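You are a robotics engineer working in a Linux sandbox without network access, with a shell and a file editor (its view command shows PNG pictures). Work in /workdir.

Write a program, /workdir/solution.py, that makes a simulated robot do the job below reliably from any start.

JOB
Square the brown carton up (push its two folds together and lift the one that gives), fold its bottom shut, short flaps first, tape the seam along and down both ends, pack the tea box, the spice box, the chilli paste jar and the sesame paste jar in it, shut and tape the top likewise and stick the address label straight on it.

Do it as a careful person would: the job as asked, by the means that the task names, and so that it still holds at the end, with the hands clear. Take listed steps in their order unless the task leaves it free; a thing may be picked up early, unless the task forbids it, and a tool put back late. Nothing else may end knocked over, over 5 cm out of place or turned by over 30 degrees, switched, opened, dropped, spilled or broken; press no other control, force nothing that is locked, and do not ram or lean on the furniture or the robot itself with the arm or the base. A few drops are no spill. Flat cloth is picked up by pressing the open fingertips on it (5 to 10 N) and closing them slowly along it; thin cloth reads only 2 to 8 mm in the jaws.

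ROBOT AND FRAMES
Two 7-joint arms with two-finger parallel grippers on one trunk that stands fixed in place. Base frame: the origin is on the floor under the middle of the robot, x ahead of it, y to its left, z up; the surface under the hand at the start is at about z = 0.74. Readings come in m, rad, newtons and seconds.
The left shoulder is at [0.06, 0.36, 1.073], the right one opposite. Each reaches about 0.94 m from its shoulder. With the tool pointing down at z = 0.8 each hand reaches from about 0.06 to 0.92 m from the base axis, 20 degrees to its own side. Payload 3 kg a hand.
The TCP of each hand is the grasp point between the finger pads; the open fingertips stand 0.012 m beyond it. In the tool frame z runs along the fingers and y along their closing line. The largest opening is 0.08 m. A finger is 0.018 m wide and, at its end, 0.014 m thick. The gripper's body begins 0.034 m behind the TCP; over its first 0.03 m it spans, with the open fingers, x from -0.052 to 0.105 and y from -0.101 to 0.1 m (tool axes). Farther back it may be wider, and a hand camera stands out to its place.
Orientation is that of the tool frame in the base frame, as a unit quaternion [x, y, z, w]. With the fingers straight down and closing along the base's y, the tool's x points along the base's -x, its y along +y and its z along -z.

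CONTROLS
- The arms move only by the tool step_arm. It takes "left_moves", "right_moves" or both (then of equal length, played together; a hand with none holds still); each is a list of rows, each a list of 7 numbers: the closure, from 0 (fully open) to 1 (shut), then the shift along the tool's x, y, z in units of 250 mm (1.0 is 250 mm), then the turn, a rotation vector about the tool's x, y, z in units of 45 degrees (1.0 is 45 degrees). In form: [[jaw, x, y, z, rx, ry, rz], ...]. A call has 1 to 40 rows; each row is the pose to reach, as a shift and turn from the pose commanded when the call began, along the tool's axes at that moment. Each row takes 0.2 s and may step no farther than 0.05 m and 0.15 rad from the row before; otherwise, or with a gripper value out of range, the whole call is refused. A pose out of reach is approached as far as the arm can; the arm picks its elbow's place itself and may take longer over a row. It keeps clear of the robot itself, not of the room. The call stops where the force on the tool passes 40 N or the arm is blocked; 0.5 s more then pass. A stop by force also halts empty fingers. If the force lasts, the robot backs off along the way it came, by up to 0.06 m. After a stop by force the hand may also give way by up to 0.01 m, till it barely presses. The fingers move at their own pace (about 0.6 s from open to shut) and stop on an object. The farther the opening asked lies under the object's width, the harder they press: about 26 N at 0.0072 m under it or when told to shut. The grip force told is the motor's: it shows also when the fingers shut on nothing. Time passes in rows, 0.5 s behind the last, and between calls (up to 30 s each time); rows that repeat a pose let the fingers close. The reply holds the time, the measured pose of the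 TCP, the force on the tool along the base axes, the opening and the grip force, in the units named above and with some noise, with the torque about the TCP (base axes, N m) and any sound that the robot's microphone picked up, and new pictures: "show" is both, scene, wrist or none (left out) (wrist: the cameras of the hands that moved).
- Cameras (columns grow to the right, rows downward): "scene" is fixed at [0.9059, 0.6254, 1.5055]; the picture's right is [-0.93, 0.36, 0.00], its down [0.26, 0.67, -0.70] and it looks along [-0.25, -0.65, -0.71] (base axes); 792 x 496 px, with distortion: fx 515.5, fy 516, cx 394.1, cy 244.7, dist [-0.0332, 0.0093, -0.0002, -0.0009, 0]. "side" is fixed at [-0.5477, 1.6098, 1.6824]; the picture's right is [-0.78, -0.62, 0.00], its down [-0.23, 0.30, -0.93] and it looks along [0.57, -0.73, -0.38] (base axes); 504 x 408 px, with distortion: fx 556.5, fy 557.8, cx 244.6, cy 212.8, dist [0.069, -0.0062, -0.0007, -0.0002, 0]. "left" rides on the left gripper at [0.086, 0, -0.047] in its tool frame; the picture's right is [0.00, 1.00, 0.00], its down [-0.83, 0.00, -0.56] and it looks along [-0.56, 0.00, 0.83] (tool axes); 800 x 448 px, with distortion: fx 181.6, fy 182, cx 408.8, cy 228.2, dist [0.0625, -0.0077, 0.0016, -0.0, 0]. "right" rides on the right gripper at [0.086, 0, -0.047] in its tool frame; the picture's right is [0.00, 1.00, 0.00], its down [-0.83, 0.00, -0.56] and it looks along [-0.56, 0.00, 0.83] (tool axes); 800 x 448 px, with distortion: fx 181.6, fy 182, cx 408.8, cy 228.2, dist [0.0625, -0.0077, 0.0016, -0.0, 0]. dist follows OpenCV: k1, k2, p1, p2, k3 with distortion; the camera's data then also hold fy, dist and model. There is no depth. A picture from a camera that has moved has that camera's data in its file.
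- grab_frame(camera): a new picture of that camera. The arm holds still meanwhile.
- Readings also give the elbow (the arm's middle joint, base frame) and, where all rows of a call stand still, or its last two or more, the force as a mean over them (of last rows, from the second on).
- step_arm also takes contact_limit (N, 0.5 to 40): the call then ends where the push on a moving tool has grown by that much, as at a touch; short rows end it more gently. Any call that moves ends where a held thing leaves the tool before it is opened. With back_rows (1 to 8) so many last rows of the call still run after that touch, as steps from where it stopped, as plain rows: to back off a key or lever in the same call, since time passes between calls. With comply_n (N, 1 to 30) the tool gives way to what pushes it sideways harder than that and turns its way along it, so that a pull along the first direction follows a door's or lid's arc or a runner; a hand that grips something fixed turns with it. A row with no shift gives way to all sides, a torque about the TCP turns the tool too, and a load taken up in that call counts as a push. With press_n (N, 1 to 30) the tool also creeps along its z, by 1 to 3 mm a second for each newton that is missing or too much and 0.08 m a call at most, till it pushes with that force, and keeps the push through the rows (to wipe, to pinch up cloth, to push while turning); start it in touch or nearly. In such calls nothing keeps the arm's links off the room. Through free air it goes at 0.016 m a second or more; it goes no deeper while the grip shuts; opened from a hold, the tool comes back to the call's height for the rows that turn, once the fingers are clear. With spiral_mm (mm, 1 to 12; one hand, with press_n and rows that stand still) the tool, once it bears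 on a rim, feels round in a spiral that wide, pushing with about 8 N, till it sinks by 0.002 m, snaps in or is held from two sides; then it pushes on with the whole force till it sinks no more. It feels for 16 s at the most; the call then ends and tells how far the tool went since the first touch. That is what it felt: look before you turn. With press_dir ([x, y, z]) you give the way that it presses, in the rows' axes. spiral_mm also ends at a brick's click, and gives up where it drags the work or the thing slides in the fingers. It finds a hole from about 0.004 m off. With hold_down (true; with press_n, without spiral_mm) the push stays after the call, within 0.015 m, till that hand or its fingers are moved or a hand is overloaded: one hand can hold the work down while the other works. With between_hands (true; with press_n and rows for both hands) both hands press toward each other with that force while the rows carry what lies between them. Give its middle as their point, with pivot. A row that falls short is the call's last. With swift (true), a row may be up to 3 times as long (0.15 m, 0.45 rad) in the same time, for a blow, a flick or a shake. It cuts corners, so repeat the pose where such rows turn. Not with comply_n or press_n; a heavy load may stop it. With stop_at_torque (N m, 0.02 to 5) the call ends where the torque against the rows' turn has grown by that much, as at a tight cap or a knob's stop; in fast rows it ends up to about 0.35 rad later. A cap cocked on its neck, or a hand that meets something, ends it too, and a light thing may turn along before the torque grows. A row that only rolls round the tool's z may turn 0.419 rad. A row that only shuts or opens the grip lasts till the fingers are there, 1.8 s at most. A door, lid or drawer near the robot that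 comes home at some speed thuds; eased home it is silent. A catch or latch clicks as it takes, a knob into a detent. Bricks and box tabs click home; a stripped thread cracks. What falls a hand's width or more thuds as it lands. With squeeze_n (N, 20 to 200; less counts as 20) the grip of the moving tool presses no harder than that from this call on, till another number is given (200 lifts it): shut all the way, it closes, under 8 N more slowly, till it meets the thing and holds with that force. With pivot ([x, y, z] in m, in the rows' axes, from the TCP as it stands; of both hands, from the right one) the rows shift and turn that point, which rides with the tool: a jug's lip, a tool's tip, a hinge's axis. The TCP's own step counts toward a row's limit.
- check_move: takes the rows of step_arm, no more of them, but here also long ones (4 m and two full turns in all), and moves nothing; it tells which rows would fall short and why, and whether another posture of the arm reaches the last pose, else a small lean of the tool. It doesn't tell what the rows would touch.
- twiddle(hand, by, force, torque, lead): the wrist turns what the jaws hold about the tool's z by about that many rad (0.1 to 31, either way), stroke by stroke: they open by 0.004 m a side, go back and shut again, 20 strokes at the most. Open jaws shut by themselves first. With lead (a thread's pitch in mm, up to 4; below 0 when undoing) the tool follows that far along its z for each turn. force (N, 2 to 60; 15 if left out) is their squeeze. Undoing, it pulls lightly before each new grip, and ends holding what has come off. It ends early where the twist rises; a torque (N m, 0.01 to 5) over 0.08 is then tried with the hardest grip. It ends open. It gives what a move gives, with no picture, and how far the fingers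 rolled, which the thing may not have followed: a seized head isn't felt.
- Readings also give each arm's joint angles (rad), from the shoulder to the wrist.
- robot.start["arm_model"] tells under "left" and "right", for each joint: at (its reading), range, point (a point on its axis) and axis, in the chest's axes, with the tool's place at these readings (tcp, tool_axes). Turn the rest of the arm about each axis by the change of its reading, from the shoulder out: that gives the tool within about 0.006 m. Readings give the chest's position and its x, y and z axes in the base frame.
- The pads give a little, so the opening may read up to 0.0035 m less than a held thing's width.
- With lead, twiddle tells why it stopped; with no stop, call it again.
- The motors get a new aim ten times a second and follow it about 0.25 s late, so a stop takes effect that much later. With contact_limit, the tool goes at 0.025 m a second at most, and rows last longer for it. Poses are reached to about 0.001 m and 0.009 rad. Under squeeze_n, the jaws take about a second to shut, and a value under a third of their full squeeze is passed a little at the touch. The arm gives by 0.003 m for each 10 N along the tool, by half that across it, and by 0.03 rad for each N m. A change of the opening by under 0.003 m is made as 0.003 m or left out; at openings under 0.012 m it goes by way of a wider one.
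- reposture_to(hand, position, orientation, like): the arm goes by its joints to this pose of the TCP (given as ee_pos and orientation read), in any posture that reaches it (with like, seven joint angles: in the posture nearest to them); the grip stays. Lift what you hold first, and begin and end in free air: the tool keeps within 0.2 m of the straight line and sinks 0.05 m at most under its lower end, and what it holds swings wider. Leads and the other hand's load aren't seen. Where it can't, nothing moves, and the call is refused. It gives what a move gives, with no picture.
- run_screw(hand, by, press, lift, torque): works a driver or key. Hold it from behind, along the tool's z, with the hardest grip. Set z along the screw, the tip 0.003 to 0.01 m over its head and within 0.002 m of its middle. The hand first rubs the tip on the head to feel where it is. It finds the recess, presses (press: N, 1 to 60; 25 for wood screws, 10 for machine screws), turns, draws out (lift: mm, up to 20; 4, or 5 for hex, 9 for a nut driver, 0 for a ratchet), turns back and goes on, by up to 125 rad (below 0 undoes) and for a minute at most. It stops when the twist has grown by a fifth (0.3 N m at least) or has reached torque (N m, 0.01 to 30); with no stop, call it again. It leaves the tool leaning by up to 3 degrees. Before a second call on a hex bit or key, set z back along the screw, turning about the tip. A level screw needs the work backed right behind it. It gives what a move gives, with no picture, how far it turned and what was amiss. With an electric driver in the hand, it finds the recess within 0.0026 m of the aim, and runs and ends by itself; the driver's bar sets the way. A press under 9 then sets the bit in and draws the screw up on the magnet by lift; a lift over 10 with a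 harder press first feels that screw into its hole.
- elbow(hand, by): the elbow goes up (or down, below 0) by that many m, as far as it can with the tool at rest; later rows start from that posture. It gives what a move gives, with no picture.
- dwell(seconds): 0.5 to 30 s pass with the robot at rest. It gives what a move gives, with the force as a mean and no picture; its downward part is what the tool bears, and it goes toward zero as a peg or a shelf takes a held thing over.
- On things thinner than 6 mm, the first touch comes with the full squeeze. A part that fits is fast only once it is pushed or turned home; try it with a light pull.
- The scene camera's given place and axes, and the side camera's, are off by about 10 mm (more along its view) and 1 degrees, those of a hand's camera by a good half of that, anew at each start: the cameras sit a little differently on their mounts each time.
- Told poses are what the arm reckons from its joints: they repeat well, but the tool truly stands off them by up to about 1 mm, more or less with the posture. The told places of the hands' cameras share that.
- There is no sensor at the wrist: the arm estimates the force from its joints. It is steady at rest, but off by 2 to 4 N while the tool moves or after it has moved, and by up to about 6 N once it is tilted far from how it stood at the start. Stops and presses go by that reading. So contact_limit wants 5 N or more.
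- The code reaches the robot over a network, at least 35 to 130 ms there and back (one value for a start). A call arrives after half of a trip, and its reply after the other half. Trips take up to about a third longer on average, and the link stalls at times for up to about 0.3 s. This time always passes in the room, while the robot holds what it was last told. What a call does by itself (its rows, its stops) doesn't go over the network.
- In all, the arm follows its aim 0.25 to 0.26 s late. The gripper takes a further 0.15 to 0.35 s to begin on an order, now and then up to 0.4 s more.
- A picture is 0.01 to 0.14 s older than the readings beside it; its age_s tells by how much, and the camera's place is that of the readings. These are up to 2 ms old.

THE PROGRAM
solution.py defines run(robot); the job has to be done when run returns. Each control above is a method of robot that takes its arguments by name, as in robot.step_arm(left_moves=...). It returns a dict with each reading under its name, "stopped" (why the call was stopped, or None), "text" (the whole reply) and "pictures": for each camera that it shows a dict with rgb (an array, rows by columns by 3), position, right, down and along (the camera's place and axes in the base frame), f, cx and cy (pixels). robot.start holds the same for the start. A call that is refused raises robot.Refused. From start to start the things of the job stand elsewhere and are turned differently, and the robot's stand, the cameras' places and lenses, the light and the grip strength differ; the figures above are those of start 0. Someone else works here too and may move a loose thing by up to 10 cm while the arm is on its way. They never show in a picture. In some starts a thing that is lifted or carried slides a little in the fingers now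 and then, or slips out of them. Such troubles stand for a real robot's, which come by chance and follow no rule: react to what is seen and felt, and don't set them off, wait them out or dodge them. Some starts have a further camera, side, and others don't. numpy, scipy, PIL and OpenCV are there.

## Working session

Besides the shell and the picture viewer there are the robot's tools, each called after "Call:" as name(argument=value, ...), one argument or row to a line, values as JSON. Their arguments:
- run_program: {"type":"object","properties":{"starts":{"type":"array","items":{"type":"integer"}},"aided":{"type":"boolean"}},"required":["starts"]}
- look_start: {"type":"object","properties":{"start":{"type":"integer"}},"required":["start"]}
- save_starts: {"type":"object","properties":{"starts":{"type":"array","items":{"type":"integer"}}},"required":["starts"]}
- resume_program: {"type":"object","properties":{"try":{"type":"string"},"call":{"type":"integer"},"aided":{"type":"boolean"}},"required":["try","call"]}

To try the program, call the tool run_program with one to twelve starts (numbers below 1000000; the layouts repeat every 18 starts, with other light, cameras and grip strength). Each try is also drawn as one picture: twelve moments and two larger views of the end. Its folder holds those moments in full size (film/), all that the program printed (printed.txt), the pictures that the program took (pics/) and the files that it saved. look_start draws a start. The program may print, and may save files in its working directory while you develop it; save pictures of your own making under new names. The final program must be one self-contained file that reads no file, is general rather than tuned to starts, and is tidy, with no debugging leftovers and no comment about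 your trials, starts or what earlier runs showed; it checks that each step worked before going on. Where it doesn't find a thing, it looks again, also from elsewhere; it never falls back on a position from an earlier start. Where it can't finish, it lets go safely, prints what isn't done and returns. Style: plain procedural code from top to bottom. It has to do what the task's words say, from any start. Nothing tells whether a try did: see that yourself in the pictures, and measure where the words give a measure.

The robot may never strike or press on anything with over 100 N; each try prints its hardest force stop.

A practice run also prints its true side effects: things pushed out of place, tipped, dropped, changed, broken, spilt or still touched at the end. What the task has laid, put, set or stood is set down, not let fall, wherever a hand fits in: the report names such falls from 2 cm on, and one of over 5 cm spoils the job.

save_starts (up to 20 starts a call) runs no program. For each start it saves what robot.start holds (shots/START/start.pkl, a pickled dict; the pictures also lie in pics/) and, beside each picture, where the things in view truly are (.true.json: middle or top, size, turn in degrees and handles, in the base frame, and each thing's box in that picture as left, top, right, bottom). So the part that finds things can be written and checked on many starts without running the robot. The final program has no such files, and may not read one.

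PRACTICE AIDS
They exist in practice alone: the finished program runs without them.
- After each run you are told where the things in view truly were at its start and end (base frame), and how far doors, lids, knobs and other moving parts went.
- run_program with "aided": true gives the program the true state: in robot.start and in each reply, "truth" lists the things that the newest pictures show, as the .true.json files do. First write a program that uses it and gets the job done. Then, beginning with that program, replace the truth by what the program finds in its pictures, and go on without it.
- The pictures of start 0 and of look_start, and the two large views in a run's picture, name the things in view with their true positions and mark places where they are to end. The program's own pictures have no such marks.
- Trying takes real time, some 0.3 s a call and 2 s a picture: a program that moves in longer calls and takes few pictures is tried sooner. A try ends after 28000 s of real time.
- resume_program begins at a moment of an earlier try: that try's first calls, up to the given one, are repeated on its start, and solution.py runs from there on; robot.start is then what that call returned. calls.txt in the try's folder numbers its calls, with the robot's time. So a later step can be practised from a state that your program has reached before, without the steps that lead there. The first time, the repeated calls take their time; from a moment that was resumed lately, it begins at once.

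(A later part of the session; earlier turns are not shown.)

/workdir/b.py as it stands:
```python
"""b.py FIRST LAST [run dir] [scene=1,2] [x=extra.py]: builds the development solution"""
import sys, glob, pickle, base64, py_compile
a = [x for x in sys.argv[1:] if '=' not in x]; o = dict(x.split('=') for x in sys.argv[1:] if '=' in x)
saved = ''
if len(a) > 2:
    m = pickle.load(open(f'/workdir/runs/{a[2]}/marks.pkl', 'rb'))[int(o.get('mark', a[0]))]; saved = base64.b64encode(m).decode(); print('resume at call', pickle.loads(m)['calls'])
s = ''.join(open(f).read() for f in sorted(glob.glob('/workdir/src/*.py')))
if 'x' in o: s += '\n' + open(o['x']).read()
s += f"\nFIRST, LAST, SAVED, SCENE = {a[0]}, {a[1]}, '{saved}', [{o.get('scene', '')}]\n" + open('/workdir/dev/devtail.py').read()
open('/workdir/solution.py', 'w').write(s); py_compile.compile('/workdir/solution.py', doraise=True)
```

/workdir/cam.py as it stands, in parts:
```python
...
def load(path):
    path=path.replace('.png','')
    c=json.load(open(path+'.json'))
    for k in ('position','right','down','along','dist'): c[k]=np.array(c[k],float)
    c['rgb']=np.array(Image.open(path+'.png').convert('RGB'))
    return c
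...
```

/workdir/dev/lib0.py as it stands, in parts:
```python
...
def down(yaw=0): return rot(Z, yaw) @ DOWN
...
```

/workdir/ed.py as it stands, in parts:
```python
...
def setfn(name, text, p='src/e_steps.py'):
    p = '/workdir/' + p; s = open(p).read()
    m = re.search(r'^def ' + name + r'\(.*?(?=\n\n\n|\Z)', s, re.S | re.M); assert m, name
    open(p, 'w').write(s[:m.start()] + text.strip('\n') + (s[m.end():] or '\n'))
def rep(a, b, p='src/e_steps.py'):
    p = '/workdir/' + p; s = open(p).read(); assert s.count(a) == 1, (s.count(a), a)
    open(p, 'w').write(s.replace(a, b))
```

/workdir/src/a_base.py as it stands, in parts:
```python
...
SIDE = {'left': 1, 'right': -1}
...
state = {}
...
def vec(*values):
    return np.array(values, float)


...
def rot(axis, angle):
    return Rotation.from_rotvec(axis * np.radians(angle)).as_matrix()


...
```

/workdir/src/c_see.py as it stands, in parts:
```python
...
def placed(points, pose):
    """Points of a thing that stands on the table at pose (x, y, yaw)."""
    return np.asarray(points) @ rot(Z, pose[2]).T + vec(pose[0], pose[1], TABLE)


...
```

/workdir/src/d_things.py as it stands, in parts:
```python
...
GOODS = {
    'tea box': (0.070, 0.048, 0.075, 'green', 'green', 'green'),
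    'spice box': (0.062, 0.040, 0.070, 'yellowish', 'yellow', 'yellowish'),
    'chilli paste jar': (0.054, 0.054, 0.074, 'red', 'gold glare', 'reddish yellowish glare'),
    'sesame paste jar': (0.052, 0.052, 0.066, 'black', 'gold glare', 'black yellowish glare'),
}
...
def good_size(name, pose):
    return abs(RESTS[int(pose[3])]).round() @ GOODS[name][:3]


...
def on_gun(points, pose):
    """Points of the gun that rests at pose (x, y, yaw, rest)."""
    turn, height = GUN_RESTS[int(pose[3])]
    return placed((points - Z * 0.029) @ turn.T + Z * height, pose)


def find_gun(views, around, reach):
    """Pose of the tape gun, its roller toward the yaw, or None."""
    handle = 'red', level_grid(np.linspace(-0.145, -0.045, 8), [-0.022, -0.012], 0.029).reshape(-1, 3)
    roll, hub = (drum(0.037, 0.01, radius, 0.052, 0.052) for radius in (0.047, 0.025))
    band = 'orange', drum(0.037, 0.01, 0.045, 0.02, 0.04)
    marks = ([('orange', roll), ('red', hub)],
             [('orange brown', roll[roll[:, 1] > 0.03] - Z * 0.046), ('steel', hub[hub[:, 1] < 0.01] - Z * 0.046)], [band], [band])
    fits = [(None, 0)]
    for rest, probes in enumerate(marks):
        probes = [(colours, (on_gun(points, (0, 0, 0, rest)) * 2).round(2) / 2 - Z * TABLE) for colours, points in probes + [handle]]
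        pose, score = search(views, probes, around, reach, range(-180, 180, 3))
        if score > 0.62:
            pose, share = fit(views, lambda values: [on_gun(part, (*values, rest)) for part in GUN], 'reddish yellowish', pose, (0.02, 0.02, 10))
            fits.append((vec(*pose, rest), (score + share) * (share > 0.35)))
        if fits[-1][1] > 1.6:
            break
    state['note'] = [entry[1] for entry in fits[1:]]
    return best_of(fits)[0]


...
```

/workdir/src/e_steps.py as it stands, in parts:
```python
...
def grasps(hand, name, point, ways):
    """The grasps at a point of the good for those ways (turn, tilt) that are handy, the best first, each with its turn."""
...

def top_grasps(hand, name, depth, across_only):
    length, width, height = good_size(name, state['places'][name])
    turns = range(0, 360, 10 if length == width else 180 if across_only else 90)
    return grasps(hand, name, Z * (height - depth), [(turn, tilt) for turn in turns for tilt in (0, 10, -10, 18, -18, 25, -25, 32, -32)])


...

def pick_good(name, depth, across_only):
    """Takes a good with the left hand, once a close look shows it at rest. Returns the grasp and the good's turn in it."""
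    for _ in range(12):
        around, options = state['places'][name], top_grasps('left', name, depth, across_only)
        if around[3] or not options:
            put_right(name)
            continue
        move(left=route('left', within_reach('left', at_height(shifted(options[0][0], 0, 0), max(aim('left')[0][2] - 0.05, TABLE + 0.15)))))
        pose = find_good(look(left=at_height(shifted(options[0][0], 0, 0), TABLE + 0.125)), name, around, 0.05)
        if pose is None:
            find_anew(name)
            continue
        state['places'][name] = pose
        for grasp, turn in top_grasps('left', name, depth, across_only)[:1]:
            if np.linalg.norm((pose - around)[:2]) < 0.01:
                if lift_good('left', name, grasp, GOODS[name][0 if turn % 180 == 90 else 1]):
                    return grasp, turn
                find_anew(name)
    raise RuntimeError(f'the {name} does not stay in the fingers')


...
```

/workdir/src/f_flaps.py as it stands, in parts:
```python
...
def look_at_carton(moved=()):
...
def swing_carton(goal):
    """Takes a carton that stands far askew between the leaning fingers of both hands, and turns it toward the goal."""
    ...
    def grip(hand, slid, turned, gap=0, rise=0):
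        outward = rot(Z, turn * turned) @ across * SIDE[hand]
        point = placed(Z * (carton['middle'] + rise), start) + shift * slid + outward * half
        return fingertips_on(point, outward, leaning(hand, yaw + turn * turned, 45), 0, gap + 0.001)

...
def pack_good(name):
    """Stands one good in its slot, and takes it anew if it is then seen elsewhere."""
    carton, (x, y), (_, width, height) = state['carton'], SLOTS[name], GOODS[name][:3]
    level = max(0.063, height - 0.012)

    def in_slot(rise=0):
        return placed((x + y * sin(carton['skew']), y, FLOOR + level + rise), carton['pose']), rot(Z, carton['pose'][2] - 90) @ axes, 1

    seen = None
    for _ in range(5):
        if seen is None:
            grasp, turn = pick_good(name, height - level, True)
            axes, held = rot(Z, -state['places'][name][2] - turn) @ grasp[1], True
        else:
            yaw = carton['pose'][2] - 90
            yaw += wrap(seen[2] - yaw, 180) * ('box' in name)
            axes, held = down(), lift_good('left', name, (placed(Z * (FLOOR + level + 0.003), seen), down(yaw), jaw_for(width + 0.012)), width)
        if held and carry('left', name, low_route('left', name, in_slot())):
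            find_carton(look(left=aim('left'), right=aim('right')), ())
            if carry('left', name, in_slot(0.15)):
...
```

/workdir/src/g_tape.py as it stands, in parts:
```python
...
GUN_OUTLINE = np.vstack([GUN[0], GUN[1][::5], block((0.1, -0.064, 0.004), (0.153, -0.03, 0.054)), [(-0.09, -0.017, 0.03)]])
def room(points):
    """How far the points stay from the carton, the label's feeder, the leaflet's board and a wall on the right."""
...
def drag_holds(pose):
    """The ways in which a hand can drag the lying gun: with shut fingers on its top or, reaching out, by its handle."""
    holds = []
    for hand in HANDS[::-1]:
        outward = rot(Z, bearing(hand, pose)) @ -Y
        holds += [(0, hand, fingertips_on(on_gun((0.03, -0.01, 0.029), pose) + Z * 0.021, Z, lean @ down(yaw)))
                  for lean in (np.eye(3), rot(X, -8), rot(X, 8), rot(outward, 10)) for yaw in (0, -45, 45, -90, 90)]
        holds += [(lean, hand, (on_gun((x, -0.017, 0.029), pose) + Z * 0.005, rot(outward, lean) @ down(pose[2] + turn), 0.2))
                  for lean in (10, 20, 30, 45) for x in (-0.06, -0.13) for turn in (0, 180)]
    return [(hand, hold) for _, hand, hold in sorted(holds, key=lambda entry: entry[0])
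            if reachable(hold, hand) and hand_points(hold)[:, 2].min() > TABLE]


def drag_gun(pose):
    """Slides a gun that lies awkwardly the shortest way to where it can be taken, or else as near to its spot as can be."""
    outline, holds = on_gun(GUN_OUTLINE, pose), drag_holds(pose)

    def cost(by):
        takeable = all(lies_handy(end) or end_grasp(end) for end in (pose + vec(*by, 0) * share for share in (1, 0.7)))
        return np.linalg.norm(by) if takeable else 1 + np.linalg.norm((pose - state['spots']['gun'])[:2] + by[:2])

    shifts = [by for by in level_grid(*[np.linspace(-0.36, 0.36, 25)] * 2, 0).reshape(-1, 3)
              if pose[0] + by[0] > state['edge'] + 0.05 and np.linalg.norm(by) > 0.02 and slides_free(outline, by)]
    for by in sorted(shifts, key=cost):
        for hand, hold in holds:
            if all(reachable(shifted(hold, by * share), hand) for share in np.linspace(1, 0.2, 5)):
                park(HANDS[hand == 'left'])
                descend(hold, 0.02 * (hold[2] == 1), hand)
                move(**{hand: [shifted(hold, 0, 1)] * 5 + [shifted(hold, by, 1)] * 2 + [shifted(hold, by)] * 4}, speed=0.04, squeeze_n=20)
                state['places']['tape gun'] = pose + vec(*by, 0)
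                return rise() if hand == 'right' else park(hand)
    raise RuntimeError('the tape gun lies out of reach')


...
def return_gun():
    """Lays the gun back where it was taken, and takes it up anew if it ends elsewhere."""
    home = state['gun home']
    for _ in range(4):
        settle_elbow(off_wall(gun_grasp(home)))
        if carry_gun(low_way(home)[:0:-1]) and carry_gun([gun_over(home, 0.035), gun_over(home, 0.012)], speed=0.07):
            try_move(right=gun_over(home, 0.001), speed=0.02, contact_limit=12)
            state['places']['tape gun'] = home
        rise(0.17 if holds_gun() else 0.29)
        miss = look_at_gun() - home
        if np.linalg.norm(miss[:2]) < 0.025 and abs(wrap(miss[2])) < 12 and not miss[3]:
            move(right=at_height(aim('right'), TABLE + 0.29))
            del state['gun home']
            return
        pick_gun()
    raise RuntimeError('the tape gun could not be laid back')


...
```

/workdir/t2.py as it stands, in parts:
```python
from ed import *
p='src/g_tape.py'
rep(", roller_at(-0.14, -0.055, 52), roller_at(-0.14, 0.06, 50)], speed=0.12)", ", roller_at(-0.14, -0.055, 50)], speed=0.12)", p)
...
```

```bash
cd /workdir && cat ed.py off.py gp.py x7.py dl.sh; ls runs | tail -30; ls shots | head -50
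```

```text
import re
def setfn(name, text, p='src/e_steps.py'):
    p = '/workdir/' + p; s = open(p).read()
    m = re.search(r'^def ' + name + r'\(.*?(?=\n\n\n|\Z)', s, re.S | re.M); assert m, name
    open(p, 'w').write(s[:m.start()] + text.strip('\n') + (s[m.end():] or '\n'))
def rep(a, b, p='src/e_steps.py'):
    p = '/workdir/' + p; s = open(p).read(); assert s.count(a) == 1, (s.count(a), a)
    open(p, 'w').write(s.replace(a, b))
import glob, json, pickle, time, sys, os
from PIL import Image
for f in sorted(glob.glob('/workdir/src/[a-g]_*.py')): exec(compile(open(f).read(), f, 'exec'))
np.set_printoptions(precision=4, suppress=True, linewidth=200)
def pic(path):
    c = json.load(open(path.replace('.png', '.json'))); c['rgb'] = np.array(Image.open(path).convert('RGB')); return c
def survey_views(s):
    d = f'/workdir/runs/026_start{s}'
    out = pickle.load(open(d + '/o.pkl', 'rb'))
    state['mount'] = {h: np.zeros(6) for h in HANDS}
    views = []; T = {}
    for f, (tr, poses) in zip(sorted(glob.glob(d + '/pics/*_left.png')), out):
        r = {'pictures': {h: pic(f.replace('left', h)) for h in HANDS}}
        for h in HANDS: r.update({h + '_ee_pos': poses[h][0], h + '_orientation': Rotation.from_matrix(poses[h][1]).as_quat(), h + '_width': .08})
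        state['reply'] = r; views += take_views(HANDS)
        T.update({t['name']: t for t in tr})
    return views, T
STARTS = [18, 19, 20, 21, 25, 27, 28, 30, 31, 32, 33, 35]
def save(ims, cols, name='a.jpg', sc=1):
    ims = [np.uint8(np.clip(i if i.ndim == 3 else np.dstack([i] * 3), 0, 255)) for i in ims]
    if sc != 1: ims = [cv2.resize(i, None, fx=sc, fy=sc, interpolation=cv2.INTER_AREA if sc < 1 else cv2.INTER_CUBIC) for i in ims]
    h = max(i.shape[0] for i in ims); w = max(i.shape[1] for i in ims)
    W = np.zeros((h * ((len(ims) + cols - 1) // cols), w * cols, 3), 'uint8')
    for k, i in enumerate(ims): W[h * (k // cols):h * (k // cols) + i.shape[0], w * (k % cols):w * (k % cols) + i.shape[1]] = i
    Image.fromarray(W).save('/workdir/pics/' + name, quality=88); print(W.shape)
def overlay(view, solids, colours, span=4, pad=25, size=400):
    e, n = find_outline(view, solids, colours, span)
    p = project(view, np.vstack(solids)); lo = np.clip(p.min(0) - pad, 0, [790, 440]).astype(int); hi = np.clip(p.max(0) + pad, lo + 8, [800, 448]).astype(int)
    k = size / max(hi - lo)
    im = cv2.resize(np.uint8(255 * (view['rgb'][lo[1]:hi[1], lo[0]:hi[0]] / 255) ** .75 * (.6 + .4 * view['clear'][lo[1]:hi[1], lo[0]:hi[0], None])), None, fx=k, fy=k, interpolation=cv2.INTER_CUBIC)
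    f = lambda q: np.int32((q - lo + .5) * k)
    for s in solids: cv2.polylines(im, [cv2.convexHull(f(project(view, s)))], True, (0, 255, 255), 1)
    for q in e[:, 5:]: cv2.circle(im, tuple(map(int, f(q))), 2, (255, 0, 255), -1)
    return im
def ready(s):
    views, T = survey_views(s); state['mount'] = pickle.load(open('/workdir/mounts.pkl', 'rb'))[s]; views = views[2:]
    for v in views: update_view(v)
    balance(views)
    from truth import truth
    return views, {**truth(s % 18), **T}
def tp(t, dy=0): return vec(*t['centre'][:2], t['yaw'] + dy)
def abv(v, p):
    c = sample(v, v['rgb'], np.array([[p]]))[0, 0]; i = c / state['grey'][v['hand']] + .04
    return '%d,%d,%d=%.2f %.2f %.1f' % (*c, np.log(i[0] / i[1]), np.log(i[1] / i[2]), i.max())
def at_call(run, *calls):
    """views of these calls of a run; state is that of the last one"""
    d = sorted(glob.glob(f'/workdir/runs/{run}*'))[-1]; R = pickle.load(open(d + '/replies.pkl', 'rb')); views = []
    for n in calls:
        r, s = R[n]; state.update(pickle.loads(s)); hands = [h for h in HANDS if h in r['pictures']]
        for h in hands:
            k = [m for m in sorted(R) if h in R[m][0]['pictures']]; fs = sorted(glob.glob(f'{d}/pics/*_{h}.png'), key=lambda f: int(os.path.basename(f).split('_')[0]))[-len(k):]
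            r['pictures'][h]['rgb'] = np.array(Image.open(fs[k.index(n)]).convert('RGB'))
        state['reply'] = r; views += take_views(hands)
    return views
def true(name): return next((t for t in state['reply'].get('truth', []) if t['name'] == name), None)
"""offline: which gun poses have a plan"""
import glob,pickle,sys,time
exec(''.join(open(f).read() for f in sorted(glob.glob('src/*.py'))))
R=pickle.load(open(glob.glob('runs/'+sys.argv[1]+'*')[0]+'/replies.pkl','rb'))
n=[k for k in sorted(R) if 'held' in pickle.loads(R[k][1])][int(sys.argv[2])]
state.update(pickle.loads(R[n][1])); state['reply']=R[n][0]
print(state['places']['tape gun'],state['carton']['pose'],state['board'],state['spots'],state['edge'])
log=[]
move=lambda **k:None
descend=lambda p,g,h:log.append(h[0])
rise=lambda:None
park=lambda h:None
def plan(p):
    if lies_handy(p): return 'H'
    if end_grasp(p): return 'E'
    try: drag_gun(p); return log[-1]
    except RuntimeError: return '-'
t=time.time(); print(plan(state['places']['tape gun']),state['places']['tape gun'],time.time()-t)
if len(sys.argv)>3:
  for x in (.55,.65,.72,.8,.88):
    row=[]
    for y in (-.45,-.3,-.15,0,.12,.25):
        s=''
        for yaw in range(0,360,45):
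            p=vec(x,y,yaw,1); s+=plan(p) if room(on_gun(GUN_OUTLINE,p))>-.005 and x>state['edge']+.03 else '.'
        row.append(s)
    print(x,*row)
# dev only: lets the gun go at random points of its upright carry
SEED = None
import sys
rng = np.random.default_rng(SEED)
_move, _interp, CUT = move, interpolate, {}
def interpolate(*a):
    rows = _interp(*a)
    if 'at' in CUT:
        r = rows['right']; k = int(CUT.pop('at') * len(r)); r = r + r[-1:] * 4
        rows['right'] = r[:k] + [(p, R, .45) for p, R, _ in r[k:k + 4]]
    return rows
def move(**kw):
    who = sys._getframe(1).f_code.co_name
    if who in ('inspect_gun', 'roll_tape') and isinstance(kw.get('right'), list) and len(kw) == 1 and CUT.get('who') == who:
        CUT['at'] = u = np.random.default_rng().uniform(0.1, 0.85); del CUT['who']
        try_move(**kw); print('DROP', who, round(u, 2), mm(measured('right')[0]))
        accept_pose('right'); try_move(right=shifted(aim('right'), 0, .45), hold=3); try_move(right=shifted(aim('right'), 0, 1), hold=3)
        raise RuntimeError('dropped')
    _move(**kw)
def roll_tape():
    move(left=(on_carton(0, .21, .13), leaning('left', 0, 12), 0))
    move(right=[beside_carton(0.145, 90), beside_carton(-0.14, 50), roller_at(-0.14, TAPE_END, 50)], speed=.22)
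    move(right=[beside_carton(-0.14, 50)] + raising_way()[::-1])
_t = tape_seam
def drops(who):
    def step():
        for p in (state['spots']['gun'], state['gun start']): p[3] = 0
        if 'x7' not in state: state['x7'] = 1; state['places']['tape gun'][3] = 0
        if not hasattr(step, 'done'):
            step.done = 1; CUT['who'] = who; _t()
        elif 'gun home' in state and not stands_at('taping'):
            retrieve_gun()
        push_carton('taping')
    return step
_run = run
def run(robot):
    _run(robot)
for i in range(8,20): STEPS[i] = ('drop', drops(rng.choice(['inspect_gun', 'roll_tape'])))
STEPS += [('drop', drops(rng.choice(['inspect_gun', 'roll_tape']))) for i in range(10)]
#!/bin/bash
for d in $(ls -d /workdir/runs/$1* | sort -V); do echo; echo "## $(basename $d)"
./lg.sh $(basename $d) | sed -n '/^=== 8/,$p' | grep -v '!!rol\|^===\|^gun in\|dropped\|^Trying' | sed 's/stopped in row//; s/; the comm.*//; s/ t [0-9]* b:.*//; s/ sk[-0-9.]* [-0-9\/]* / /; s/; rol.*//; s/ q-\?[0-9][^ ]* el[^ ]*//g; s/ |C.*//' | awk '{k=$0; sub(/.*true/,"",k)} /true/&&!/None|False/{if(last[$2]!=k)printf "%s%s%s;", substr($2,1,1), ($2=="gun"?int($5):""), k; last[$2]=k; next} /None|False/{printf " no-%s;",$2; next} /^failed/{if(++f>2)exit} {printf "\n%s > ", substr($0,1,150)}'; done
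071_start20
072_start24
072_start25
072_start26
072_start27
072_start28
072_start29
072_start30
072_start31
072_start32
072_start33
072_start34
072_start35
073_start25
074_start25
075_start30
076_start28
077_start26
078_start26
079_start34
080_start34
081_start34
082_start25
083_start32
084_start32
085_start32
086_start19
086_start22
086_start28
086_start30
0
1
10
11
12
13
14
15
16
17
2
3
4
5
6
7
8
9
```

```bash
cd /workdir && cat > /tmp/e1.py <<'EOF'
from ed import *
G='src/g_tape.py'; F='src/f_flaps.py'; D='src/d_things.py'
rep("    fits = [(None, 0)]\n    for rest, probes", "    fits = [(None, 1.28)]\n    for rest, probes", D)
setfn('top_grasps', '''
def top_grasps(hand, name, depth, across_only, slant=48):
    """Grasps from above that reach depth down the good and lean by slant at most."""
    length, width, height = good_size(name, state['places'][name])
    turns = range(0, 360, 10 if length == width else 180 if across_only else 90)
    tilts = [way * tilt for tilt in (0, 10, 18, 25, 32, 40, 48) for way in (1, -1) if tilt <= slant]
    return grasps(hand, name, Z * (height - depth), [(turn, tilt) for turn in turns for tilt in tilts])
''')
rep('''def pick_good(name, depth, across_only):
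    """Takes a good with the left hand, once a close look shows it at rest. Returns the grasp and the good's turn in it."""
    for _ in range(12):
        around, options = state['places'][name], top_grasps('left', name, depth, across_only)''',
'''def pick_good(name, *way):
    """Takes a good with the left hand, once a close look shows it at rest. Returns the grasp and the good's turn in it."""
    for _ in range(12):
        around, options = state['places'][name], top_grasps('left', name, *way)''')
rep("for grasp, turn in top_grasps('left', name, depth, across_only)[:1]:", "for grasp, turn in top_grasps('left', name, *way)[:1]:")
rep("pick_good(name, height - level, True)", "pick_good(name, height - level, True, 32)", F)
rep("placed(Z * (carton['middle'] + rise), start)", "placed(Z * (max(carton['middle'], 0.085) + rise), start)", F)
rep('''        holds += [(lean, hand, (on_gun((x, -0.017, 0.029), pose) + Z * 0.005, rot(outward, lean) @ down(pose[2] + turn), 0.2))
                  for lean in (10, 20, 30, 45) for x in (-0.06, -0.13) for turn in (0, 180)]''',
'''        holds += [(lean, hand, (on_gun((x, -0.017, 0.029), pose) + Z * 0.005, rot(axis, lean) @ down(pose[2] + turn), 0.2))
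                  for lean in (10, 20, 30, 45) for axis in (outward, -SIDE[hand] * X) for x in (-0.06, -0.13) for turn in (0, 180)]''', G)
rep('''    raise RuntimeError('the tape gun lies out of reach')''', '''    make_room()
    raise RuntimeError('the tape gun lies out of reach')''', G)
rep('''def drag_gun(pose):''', '''def make_room():
    """Shifts the carton away from a gun that lies right beside it."""
    x, y, _ = look_at_carton()['pose']
    if room(on_gun(GUN_OUTLINE, state['places']['tape gun'])) < 0.06:
        swing_carton(vec(x, min(y + 0.1, state['bays'][-1][1] - 0.28), 0))


def drag_gun(pose):''', G)
rep("for _ in range(4):\n            if trouble:", "for _ in range(5):\n            if trouble:", G)
EOF
python3 /tmp/e1.py && cat > /tmp/cov.py <<'EOF'
import glob,pickle,sys
exec(''.join(open(f).read() for f in sorted(glob.glob('/workdir/src/*.py'))))
np.set_printoptions(precision=3,suppress=True)
seen={}
for d in sorted(glob.glob('/workdir/runs/0[678]*')):
    try: m=pickle.load(open(d+'/marks.pkl','rb'))
    except Exception: continue
    if 1 in m and 0 in m: seen[int(d.split('start')[1])%18]=pickle.loads(m[1])
for k,s in sorted(seen.items()):
    state.clear(); state.update(s); out=[]
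    for n in GOODS:
        state['places'][n]=vec(*state['places'][n][:3],0)
    for n in GOODS:
        g=top_grasps('left',n,.016,False)
        out.append('%s %s'%(state['places'][n][:2], '%.0f'%np.degrees(np.arccos(-g[0][0][1][2,2])) if g else '--'))
    print(k,*out,'bay',state['bays'][0], '%.2f'%np.linalg.norm(state['bays'][0]-[.06,.36]))
EOF
python3 /tmp/cov.py
```

```text
0 [0.835 0.203] 10 [0.665 0.35 ] 0 [0.686 0.228] 0 [0.565 0.314] 0 bay [0.619 0.807] 0.72
1 [0.677 0.196] 0 [0.816 0.131] 10 [0.462 0.158] 0 [ 0.793 -0.057] 18 bay [0.58  0.675] 0.61
2 [0.762 0.162] 0 [0.895 0.311] 18 [0.893 0.163] 32 [0.625 0.205] 0 bay [0.671 0.732] 0.72
3 [0.393 0.079] 0 [0.721 0.023] 0 [0.488 0.045] 0 [0.705 0.187] 0 bay [0.58  0.675] 0.61
4 [0.891 0.156] 40 [0.778 0.207] 0 [0.675 0.219] 0 [0.57  0.172] 0 bay [0.671 0.71 ] 0.70Traceback (most recent call last):
  File "/tmp/cov.py", line 12, in <module>
    state['places'][n]=vec(*state['places'][n][:3],0)
                            ~~~~~^^^^^^^^^^
KeyError: 'places'
```

```bash
cd /workdir && sed -i "s/if 1 in m and 0 in m:/if 1 in m and 0 in m and 'places' in pickle.loads(m[1]):/" /tmp/cov.py && python3 /tmp/cov.py | tail -13 && python3 b.py 0 19
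```

```text
5 [0.773 0.159] 0 [0.572 0.183] 0 [0.436 0.126] 0 [0.686 0.281] 0 bay [0.58  0.686] 0.61
6 [0.407 0.295] 0 [0.574 0.203] 0 [0.41  0.186] 0 [0.663 0.21 ] 0 bay [0.58  0.736] 0.64
7 [0.438 0.341] 0 [0.753 0.223] 0 [0.63  0.233] 0 [0.513 0.245] 0 bay [0.58  0.805] 0.68
8 [0.63  0.088] 0 [0.519 0.194] 0 [0.804 0.118] 0 [0.616 0.181] 0 bay [0.619 0.675] 0.64
9 [0.671 0.327] 0 [0.637 0.213] 0 [0.866 0.181] 18 [0.759 0.247] 0 bay [0.667 0.809] 0.75
10 [0.758 0.346] 0 [0.699 0.122] 0 [0.492 0.321] 0 [0.67  0.245] 0 bay [0.58  0.783] 0.67
11 [0.789 0.19 ] 0 [0.595 0.204] 0 [0.698 0.212] 0 [0.877 0.136] 25 bay [0.715 0.744] 0.76
12 [0.616 0.083] 0 [0.691 0.199] 0 [ 0.732 -0.069] 10 [0.539 0.223] 0 bay [0.58  0.675] 0.61
13 [0.552 0.056] 0 [0.505 0.19 ] 0 [0.726 0.051] 0 [ 0.824 -0.021] 25 bay [0.619 0.675] 0.64
14 [0.574 0.186] 0 [0.683 0.289] 0 [0.664 0.209] 0 [0.853 0.311] 10 bay [0.671 0.705] 0.70
15 [0.746 0.1  ] 0 [0.699 0.338] 0 [0.704 0.267] 0 [0.796 0.207] 0 bay [0.58  0.735] 0.64
16 [0.584 0.058] 0 [0.471 0.188] 0 [0.677 0.175] 0 [0.791 0.091] 0 bay [0.58  0.685] 0.61
17 [0.743 0.357] 0 [0.54  0.299] 0 [0.704 0.253] 0 [0.867 0.171] 18 bay [0.671 0.785] 0.74
```

Call:
run_program(
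  starts=[18,20,22,24,26,28,29,31,32,33,34,23],
  aided=true,
)

```text
start 18: the program ran to its end; ended at 834 s after 340 calls; force stops 0; side effects: none; picture: runs/087_start18/film.png
truly, at the start (base frame, m): brown carton middle [0.626, 0.048, 0.742], turned -62.0 degrees; tea box middle [0.836, 0.203, 0.777], turned -18.0 degrees; brown carton inside top [0.587, 0.028, 0.818], turned -62.0 degrees; spice box middle [0.665, 0.35, 0.775], turned 113.0 degrees; chilli paste jar middle [0.686, 0.228, 0.777], turned 111.0 degrees; sesame paste jar middle [0.565, 0.314, 0.773], turned 84.0 degrees; address label middle [0.811, -0.238, 0.815], turned -106.0 degrees; brown carton back bottom flap middle [0.617, -0.126, 0.751], turned to 0.0 degrees (shut 90.0, open 0.0); label feeder middle [0.836, -0.245, 0.777], turned -106.0 degrees; brown carton back wall middle [0.696, -0.084, 0.751], turned to 178.0 degrees (shut 90.0, open 0.0); red tape gun middle [0.719, -0.413, 0.769], turned -3.0 degrees; brown carton left wall middle [0.612, 0.075, 0.748], turned to 2.0 degrees (shut 90.0, open 0.0); brown carton left top flap middle [0.687, 0.114, 0.748], turned to 0.0 degrees (shut 90.0, open 0.0); brown carton back top flap middle [0.774, -0.043, 0.751], turned to 0.0 degrees (shut 90.0, open 0.0); brown carton left bottom flap middle [0.537, 0.036, 0.748], turned to 0.0 degrees (shut 90.0, open 0.0); brown carton front top flap middle [0.705, 0.09, 0.742], turned to 0.0 degrees (shut 90.0, open 0.0)
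truly, at the end (base frame, m): brown carton middle [0.603, -0.046, 0.792], turned 179.0 degrees; tea box middle [0.559, 0.067, 0.785], turned -91.0 degrees; brown carton inside top [0.605, 0.031, 0.748], turned 179.0 degrees; spice box middle [0.644, 0.063, 0.782], turned 89.0 degrees; chilli paste jar middle [0.645, -0.008, 0.784], turned 116.0 degrees; sesame paste jar middle [0.559, -0.005, 0.78], turned 86.0 degrees; address label middle [0.604, 0.063, 0.845], turned -92.0 degrees; red tape gun middle [0.72, -0.411, 0.769], turned -2.0 degrees; brown carton back top flap middle [0.6, 0.07, 0.843], turned to 90.2 degrees (shut 90.0, open 0.0); brown carton back wall middle [0.601, 0.108, 0.792], turned to 92.6 degrees (shut 90.0, open 0.0); brown carton right top flap middle [0.533, 0.034, 0.839], turned to 89.9 degrees (shut 90.0, open 0.0); brown carton left top flap middle [0.671, 0.028, 0.839], turned to 89.9 degrees (shut 90.0, open 0.0); brown carton front top flap middle [0.604, -0.008, 0.843], turned to 90.2 degrees (shut 90.0, open 0.0)
truly, parts that move: brown carton back bottom flap turns from 90 (shut) to 0 (open) degrees: 0 at the start, 0 to 90.3 on the way, 90 at the end; brown carton back wall turns from 90 (shut) to 0 (open) degrees: 178 at the start, 45 to 178 on the way, 92.6 at the end; brown carton left wall turns from 90 (shut) to 0 (open) degrees: 2 at the start, 2 to 135 on the way, 87.4 at the end; brown carton left top flap turns from 90 (shut) to 0 (open) degrees: 0 at the start, -100.9 to 102.5 on the way, 89.9 at the end; brown carton back top flap turns from 90 (shut) to 0 (open) degrees: 0 at the start, -100.4 to 90.3 on the way, 90.2 at the end; brown carton left bottom flap turns from 90 (shut) to 0 (open) degrees: 0 at the start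, 0 to 111.9 on the way, 89.7 at the end; brown carton front top flap turns from 90 (shut) to 0 (open) degrees: 0 at the start, -100.3 to 90.3 on the way, 90.2 at the end; brown carton front bottom flap turns from 90 (shut) to 0 (open) degrees: 0 at the start, 0 to 90.4 on the way, 90 at the end

start 20: the program ran to its end; ended at 825 s after 347 calls; force stops 0; side effects: none; picture: runs/087_start20/film.png
truly, at the start (base frame, m): brown carton middle [0.684, -0.035, 0.742], turned -100.0 degrees; tea box middle [0.762, 0.162, 0.777], turned -150.0 degrees; brown carton inside top [0.64, -0.027, 0.818], turned -100.0 degrees; spice box middle [0.895, 0.311, 0.775], turned 91.0 degrees; chilli paste jar middle [0.892, 0.162, 0.777], turned 124.0 degrees; sesame paste jar middle [0.625, 0.204, 0.773], turned 93.0 degrees; address label middle [0.946, -0.313, 0.815], turned -88.0 degrees; brown carton back wall middle [0.658, -0.183, 0.751], turned to 178.0 degrees (shut 90.0, open 0.0); brown carton back bottom flap middle [0.571, -0.167, 0.751], turned to 0.0 degrees (shut 90.0, open 0.0); brown carton right bottom flap middle [0.569, -0.197, 0.744], turned to -0.0 degrees (shut 90.0, open 0.0); brown carton back top flap middle [0.745, -0.198, 0.751], turned to 0.0 degrees (shut 90.0, open 0.0); red tape gun middle [0.691, -0.414, 0.769], turned 21.0 degrees; brown carton front bottom flap middle [0.597, -0.019, 0.742], turned to 0.0 degrees (shut 90.0, open 0.0); brown carton left wall middle [0.69, -0.005, 0.748], turned to 2.0 degrees (shut 90.0, open 0.0); brown carton front top flap middle [0.772, -0.051, 0.742], turned to 0.0 degrees (shut 90.0, open 0.0); brown carton left bottom flap middle [0.606, 0.01, 0.748], turned to 0.0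 degrees (shut 90.0, open 0.0)
truly, at the end (base frame, m): brown carton middle [0.603, -0.045, 0.792], turned 179.0 degrees; tea box middle [0.56, 0.066, 0.785], turned -91.0 degrees; brown carton inside top [0.605, 0.032, 0.748], turned 179.0 degrees; spice box middle [0.642, 0.066, 0.782], turned 89.0 degrees; chilli paste jar middle [0.647, -0.007, 0.784], turned -154.0 degrees; sesame paste jar middle [0.558, -0.005, 0.78], turned 89.0 degrees; address label middle [0.602, 0.064, 0.845], turned -91.0 degrees; red tape gun middle [0.693, -0.413, 0.769], turned 20.0 degrees; brown carton back top flap middle [0.599, 0.07, 0.843], turned to 90.2 degrees (shut 90.0, open 0.0); brown carton back wall middle [0.6, 0.108, 0.792], turned to 92.6 degrees (shut 90.0, open 0.0); brown carton right top flap middle [0.533, 0.035, 0.839], turned to 89.9 degrees (shut 90.0, open 0.0); brown carton left top flap middle [0.67, 0.029, 0.839], turned to 89.9 degrees (shut 90.0, open 0.0); brown carton front top flap middle [0.604, -0.007, 0.843], turned to 90.2 degrees (shut 90.0, open 0.0)
truly, parts that move: brown carton back wall turns from 90 (shut) to 0 (open) degrees: 178 at the start, 45 to 178 on the way, 92.6 at the end; brown carton back bottom flap turns from 90 (shut) to 0 (open) degrees: 0 at the start, -0.2 to 90.3 on the way, 90 at the end; brown carton right bottom flap turns from 90 (shut) to 0 (open) degrees: -0 at the start, -0 to 107 on the way, 89.7 at the end; brown carton back top flap turns from 90 (shut) to 0 (open) degrees: 0 at the start, -100.7 to 90.3 on the way, 90.2 at the end; brown carton front bottom flap turns from 90 (shut) to 0 (open) degrees: 0 at the start, 0 to 90.3 on the way, 90 at the end; brown carton left wall turns from 90 (shut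) to 0 (open) degrees: 2 at the start, 2 to 135 on the way, 87.4 at the end; brown carton front top flap turns from 90 (shut) to 0 (open) degrees: 0 at the start, -100.3 to 90.3 on the way, 90.2 at the end; brown carton left bottom flap turns from 90 (shut) to 0 (open) degrees: 0 at the start, 0 to 110.6 on the way, 89.7 at the end

start 22: the program ran to its end; ended at 126 s after 62 calls; force stops 0; side effects: none; picture: runs/087_start22/film.png
truly, at the start (base frame, m): brown carton middle [0.642, 0.007, 0.742], turned -78.0 degrees; tea box middle [0.889, 0.156, 0.777], turned -61.0 degrees; brown carton inside top [0.599, -0.003, 0.818], turned -78.0 degrees; spice box middle [0.777, 0.207, 0.775], turned -36.0 degrees; chilli paste jar middle [0.675, 0.218, 0.777], turned -146.0 degrees; sesame paste jar middle [0.57, 0.171, 0.773], turned 110.0 degrees; address label middle [0.929, -0.334, 0.815], turned -91.0 degrees; brown carton back bottom flap middle [0.588, -0.159, 0.751], turned to 0.0 degrees (shut 90.0, open 0.0); brown carton back wall middle [0.675, -0.14, 0.751], turned to 178.0 degrees (shut 90.0, open 0.0); brown carton front bottom flap middle [0.556, -0.012, 0.742], turned to 0.0 degrees (shut 90.0, open 0.0); brown carton left bottom flap middle [0.553, 0.018, 0.748], turned to 0.0 degrees (shut 90.0, open 0.0); brown carton back top flap middle [0.761, -0.121, 0.751], turned to 0.0 degrees (shut 90.0, open 0.0); brown carton left wall middle [0.636, 0.036, 0.748], turned to 2.0 degrees (shut 90.0, open 0.0); brown carton left top flap middle [0.719, 0.054, 0.748], turned to 0.0 degrees (shut 90.0, open 0.0); red tape gun middle [0.693, -0.472, 0.769], turned 4.0 degrees; brown carton front top flap middle [0.729,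 0.026, 0.742], turned to 0.0 degrees (shut 90.0, open 0.0)
truly, at the end (base frame, m): brown carton middle [0.642, 0.007, 0.742], turned -78.0 degrees; tea box middle [0.956, 0.187, 0.777], turned -59.0 degrees; brown carton inside top [0.599, -0.003, 0.818], turned -78.0 degrees; spice box middle [0.572, 0.711, 0.775], turned -90.0 degrees; chilli paste jar middle [0.67, 0.71, 0.777], turned 118.0 degrees; sesame paste jar middle [0.672, 0.606, 0.773], turned 111.0 degrees; address label middle [0.929, -0.334, 0.815], turned -91.0 degrees; red tape gun middle [0.693, -0.472, 0.769], turned 4.0 degrees; brown carton right bottom flap middle [0.598, -0.187, 0.744], turned to -0.0 degrees (shut 90.0, open 0.0); brown carton back bottom flap middle [0.588, -0.159, 0.751], turned to 0.0 degrees (shut 90.0, open 0.0); brown carton right wall middle [0.681, -0.169, 0.744], turned to 2.0 degrees (shut 90.0, open 0.0); brown carton back wall middle [0.675, -0.14, 0.751], turned to 178.0 degrees (shut 90.0, open 0.0)
truly, parts that move: brown carton back bottom flap turns from 90 (shut) to 0 (open) degrees: 0 at the start, 0 to 0 on the way, 0 at the end; brown carton back wall turns from 90 (shut) to 0 (open) degrees: 178 at the start, 178 to 178 on the way, 178 at the end; brown carton front bottom flap turns from 90 (shut) to 0 (open) degrees: 0 at the start, 0 to 0 on the way, 0 at the end; brown carton left bottom flap turns from 90 (shut) to 0 (open) degrees: 0 at the start, 0 to 0 on the way, 0 at the end; brown carton back top flap turns from 90 (shut) to 0 (open) degrees: 0 at the start, 0 to 0 on the way, 0 at the end; brown carton left wall turns from 90 (shut) to 0 (open) degrees: 2 at the start, 2 to 2 on the way, 2 at the end; brown carton left top flap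 turns from 90 (shut) to 0 (open) degrees: 0 at the start, 0 to 0 on the way, 0 at the end; brown carton front top flap turns from 90 (shut) to 0 (open) degrees: 0 at the start, 0 to 0 on the way, 0 at the end

start 24: the program ran to its end; ended at 839 s after 339 calls; force stops 0; side effects: none; picture: runs/087_start24/film.png
truly, at the start (base frame, m): brown carton middle [0.577, 0.01, 0.742], turned -83.0 degrees; tea box middle [0.406, 0.295, 0.777], turned -156.0 degrees; brown carton inside top [0.532, 0.004, 0.818], turned -83.0 degrees; spice box middle [0.574, 0.203, 0.775], turned -110.0 degrees; chilli paste jar middle [0.409, 0.186, 0.777], turned 53.0 degrees; sesame paste jar middle [0.662, 0.21, 0.773], turned -99.0 degrees; address label middle [0.771, -0.308, 0.815], turned -88.0 degrees; brown carton back top flap middle [0.684, -0.128, 0.751], turned to 0.0 degrees (shut 90.0, open 0.0); brown carton back wall middle [0.596, -0.139, 0.751], turned to 178.0 degrees (shut 90.0, open 0.0); label feeder middle [0.797, -0.307, 0.777], turned -88.0 degrees; brown carton back bottom flap middle [0.507, -0.15, 0.751], turned to 0.0 degrees (shut 90.0, open 0.0); brown carton front top flap middle [0.665, 0.021, 0.742], turned to 0.0 degrees (shut 90.0, open 0.0); red tape gun middle [0.612, -0.458, 0.769], turned 3.0 degrees; brown carton left top flap middle [0.657, 0.051, 0.748], turned to 0.0 degrees (shut 90.0, open 0.0); carton leaflet middle [0.877, 0.043, 0.873], turned -93.0 degrees; brown carton left wall middle [0.573, 0.04, 0.748], turned to 2.0 degrees (shut 90.0, open 0.0)
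truly, at the end (base frame, m): brown carton middle [0.58, -0.04, 0.792], turned 177.0 degrees; tea box middle [0.54, 0.072, 0.785], turned 87.0 degrees; spice box middle [0.623, 0.067, 0.782], turned -93.0 degrees; chilli paste jar middle [0.623, -0.003, 0.784], turned 47.0 degrees; sesame paste jar middle [0.536, 0.0, 0.78], turned -121.0 degrees; address label middle [0.584, 0.068, 0.845], turned -92.0 degrees; red tape gun middle [0.614, -0.459, 0.769], turned 3.0 degrees; brown carton back top flap middle [0.579, 0.075, 0.843], turned to 90.2 degrees (shut 90.0, open 0.0); brown carton back wall middle [0.581, 0.113, 0.792], turned to 92.5 degrees (shut 90.0, open 0.0); label feeder middle [0.797, -0.307, 0.777], turned -88.0 degrees; brown carton right top flap middle [0.512, 0.041, 0.839], turned to 89.9 degrees (shut 90.0, open 0.0); brown carton left top flap middle [0.649, 0.032, 0.839], turned to 89.9 degrees (shut 90.0, open 0.0); brown carton front top flap middle [0.582, -0.002, 0.843], turned to 90.2 degrees (shut 90.0, open 0.0); brown carton right wall middle [0.473, 0.041, 0.792], turned to 87.5 degrees (shut 90.0, open 0.0)
truly, parts that move: brown carton back top flap turns from 90 (shut) to 0 (open) degrees: 0 at the start, -101.8 to 90.3 on the way, 90.2 at the end; brown carton back wall turns from 90 (shut) to 0 (open) degrees: 178 at the start, 45 to 178 on the way, 92.5 at the end; brown carton back bottom flap turns from 90 (shut) to 0 (open) degrees: 0 at the start, 0 to 90.3 on the way, 90 at the end; brown carton front top flap turns from 90 (shut) to 0 (open) degrees: 0 at the start, -100.8 to 90.3 on the way, 90.2 at the end; brown carton left top flap turns from 90 (shut) to 0 (open) degrees: 0 at the start, -101.9 to 102.5 on the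 way, 89.9 at the end; brown carton left wall turns from 90 (shut) to 0 (open) degrees: 2 at the start, 2 to 135 on the way, 87.5 at the end; brown carton left bottom flap turns from 90 (shut) to 0 (open) degrees: 0 at the start, 0 to 113.2 on the way, 89.7 at the end; brown carton front bottom flap turns from 90 (shut) to 0 (open) degrees: 0 at the start, 0 to 90.4 on the way, 90 at the end

start 26: the program ran to its end; ended at 915 s after 381 calls; force stops 0; side effects: none; picture: runs/087_start26/film.png
truly, at the start (base frame, m): brown carton middle [0.624, -0.103, 0.742], turned -83.0 degrees; tea box middle [0.631, 0.087, 0.777], turned 116.0 degrees; brown carton inside top [0.579, -0.108, 0.818], turned -83.0 degrees; spice box middle [0.519, 0.193, 0.775], turned 60.0 degrees; chilli paste jar middle [0.805, 0.118, 0.777], turned 128.0 degrees; sesame paste jar middle [0.616, 0.181, 0.773], turned 35.0 degrees; address label middle [0.891, -0.436, 0.815], turned -74.0 degrees; brown carton back bottom flap middle [0.553, -0.262, 0.751], turned to 0.0 degrees (shut 90.0, open 0.0); brown carton right bottom flap middle [0.56, -0.292, 0.744], turned to -0.0 degrees (shut 90.0, open 0.0); brown carton back wall middle [0.641, -0.252, 0.751], turned to 178.0 degrees (shut 90.0, open 0.0); brown carton front bottom flap middle [0.535, -0.113, 0.742], turned to 0.0 degrees (shut 90.0, open 0.0); brown carton left bottom flap middle [0.536, -0.083, 0.748], turned to 0.0 degrees (shut 90.0, open 0.0); brown carton left wall middle [0.62, -0.073, 0.748], turned to 2.0 degrees (shut 90.0, open 0.0); brown carton back top flap middle [0.729, -0.242, 0.751], turned to 0.0 degrees (shut 90.0, open 0.0); brown carton front top flap middle [0.712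, -0.093, 0.742], turned to 0.0 degrees (shut 90.0, open 0.0); brown carton left top flap middle [0.705, -0.063, 0.748], turned to 0.0 degrees (shut 90.0, open 0.0)
truly, at the end (base frame, m): brown carton middle [0.602, -0.046, 0.792], turned 179.0 degrees; tea box middle [0.558, 0.066, 0.785], turned 89.0 degrees; brown carton inside top [0.603, 0.031, 0.748], turned 179.0 degrees; spice box middle [0.642, 0.065, 0.782], turned 89.0 degrees; chilli paste jar middle [0.644, -0.007, 0.784], turned 152.0 degrees; sesame paste jar middle [0.558, -0.006, 0.78], turned 44.0 degrees; address label middle [0.601, 0.065, 0.845], turned -91.0 degrees; brown carton back top flap middle [0.598, 0.07, 0.843], turned to 90.2 degrees (shut 90.0, open 0.0); brown carton back wall middle [0.599, 0.108, 0.792], turned to 92.5 degrees (shut 90.0, open 0.0); red tape gun middle [0.691, -0.526, 0.769], turned -4.0 degrees; brown carton right top flap middle [0.531, 0.034, 0.839], turned to 89.9 degrees (shut 90.0, open 0.0); brown carton left top flap middle [0.669, 0.028, 0.839], turned to 89.9 degrees (shut 90.0, open 0.0); brown carton front top flap middle [0.602, -0.007, 0.843], turned to 90.2 degrees (shut 90.0, open 0.0)
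truly, parts that move: brown carton back bottom flap turns from 90 (shut) to 0 (open) degrees: 0 at the start, -0.1 to 90.3 on the way, 90 at the end; brown carton right bottom flap turns from 90 (shut) to 0 (open) degrees: -0 at the start, -0 to 107.3 on the way, 89.7 at the end; brown carton back wall turns from 90 (shut) to 0 (open) degrees: 178 at the start, 45 to 178 on the way, 92.5 at the end; brown carton front bottom flap turns from 90 (shut) to 0 (open) degrees: 0 at the start, 0 to 90.3 on the way, 90 at the end; brown carton left bottom flap turns from 90 (shut) to 0 (open) degrees: 0 at the start, 0 to 111.9 on the way, 89.7 at the end; brown carton left wall turns from 90 (shut) to 0 (open) degrees: 2 at the start, 2 to 135 on the way, 87.5 at the end; brown carton back top flap turns from 90 (shut) to 0 (open) degrees: 0 at the start, -101 to 90.3 on the way, 90.2 at the end; brown carton front top flap turns from 90 (shut) to 0 (open) degrees: 0 at the start, -100.9 to 90.3 on the way, 90.2 at the end

start 28: the program ran to its end; ended at 961 s after 397 calls; force stops 0; side effects: none; picture: runs/087_start28/film.png
truly, at the start (base frame, m): brown carton middle [0.534, 0.059, 0.742], turned -58.0 degrees; tea box middle [0.759, 0.347, 0.777], turned -4.0 degrees; brown carton inside top [0.496, 0.036, 0.818], turned -58.0 degrees; spice box middle [0.699, 0.123, 0.775], turned -81.0 degrees; chilli paste jar middle [0.493, 0.322, 0.777], turned -18.0 degrees; sesame paste jar middle [0.67, 0.245, 0.773], turned 37.0 degrees; address label middle [0.882, -0.262, 0.815], turned -89.0 degrees; brown carton back bottom flap middle [0.539, -0.115, 0.751], turned to 0.0 degrees (shut 90.0, open 0.0); brown carton back wall middle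 [0.614, -0.067, 0.751], turned to 178.0 degrees (shut 90.0, open 0.0); brown carton front bottom flap middle [0.459, 0.012, 0.742], turned to 0.0 degrees (shut 90.0, open 0.0); brown carton left bottom flap middle [0.446, 0.04, 0.748], turned to 0.0 degrees (shut 90.0, open 0.0); brown carton left wall middle [0.518, 0.085, 0.748], turned to 2.0 degrees (shut 90.0, open 0.0); brown carton back top flap middle [0.689, -0.02, 0.751], turned to 0.0 degrees (shut 90.0, open 0.0); brown carton left top flap middle [0.59, 0.13, 0.748], turned to 0.0 degrees (shut 90.0, open 0.0); brown carton front top flap middle [0.609, 0.107, 0.742], turned to 0.0 degrees (shut 90.0, open 0.0); red tape gun middle [0.603, -0.403, 0.769], turned 22.0 degrees
truly, at the end (base frame, m): brown carton middle [0.583, -0.044, 0.792], turned -180.0 degrees; tea box middle [0.538, 0.067, 0.785], turned -89.0 degrees; brown carton inside top [0.583, 0.033, 0.748], turned -180.0 degrees; spice box middle [0.623, 0.066, 0.782], turned -89.0 degrees; chilli paste jar middle [0.625, -0.005, 0.784], turned -18.0 degrees; sesame paste jar middle [0.539, -0.006, 0.78], turned 45.0 degrees; address label middle [0.58, 0.065, 0.845], turned -90.0 degrees; red tape gun middle [0.613, -0.398, 0.769], turned 22.0 degrees; brown carton back top flap middle [0.577, 0.071, 0.843], turned to 90.2 degrees (shut 90.0, open 0.0); brown carton back wall middle [0.577, 0.11, 0.792], turned to 92.3 degrees (shut 90.0, open 0.0); brown carton right top flap middle [0.512, 0.034, 0.839], turned to 89.9 degrees (shut 90.0, open 0.0); brown carton left top flap middle [0.649, 0.031, 0.839], turned to 89.9 degrees (shut 90.0, open 0.0); brown carton front top flap middle [0.583, -0.006, 0.843], turned to 90.2 degrees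 (shut 90.0, open 0.0)
truly, parts that move: brown carton back bottom flap turns from 90 (shut) to 0 (open) degrees: 0 at the start, 0 to 90.3 on the way, 90 at the end; brown carton back wall turns from 90 (shut) to 0 (open) degrees: 178 at the start, 45 to 178 on the way, 92.3 at the end; brown carton front bottom flap turns from 90 (shut) to 0 (open) degrees: 0 at the start, 0 to 90.4 on the way, 90 at the end; brown carton left bottom flap turns from 90 (shut) to 0 (open) degrees: 0 at the start, 0 to 111.9 on the way, 89.7 at the end; brown carton left wall turns from 90 (shut) to 0 (open) degrees: 2 at the start, 2 to 135 on the way, 87.7 at the end; brown carton back top flap turns from 90 (shut) to 0 (open) degrees: 0 at the start, -100.9 to 90.3 on the way, 90.2 at the end; brown carton left top flap turns from 90 (shut) to 0 (open) degrees: 0 at the start, -101.7 to 102.5 on the way, 89.9 at the end; brown carton front top flap turns from 90 (shut) to 0 (open) degrees: 0 at the start, -100.8 to 90.3 on the way, 90.2 at the end

start 29: the program ran to its end; ended at 833 s after 342 calls; force stops 0; side effects: none; picture: runs/087_start29/film.png
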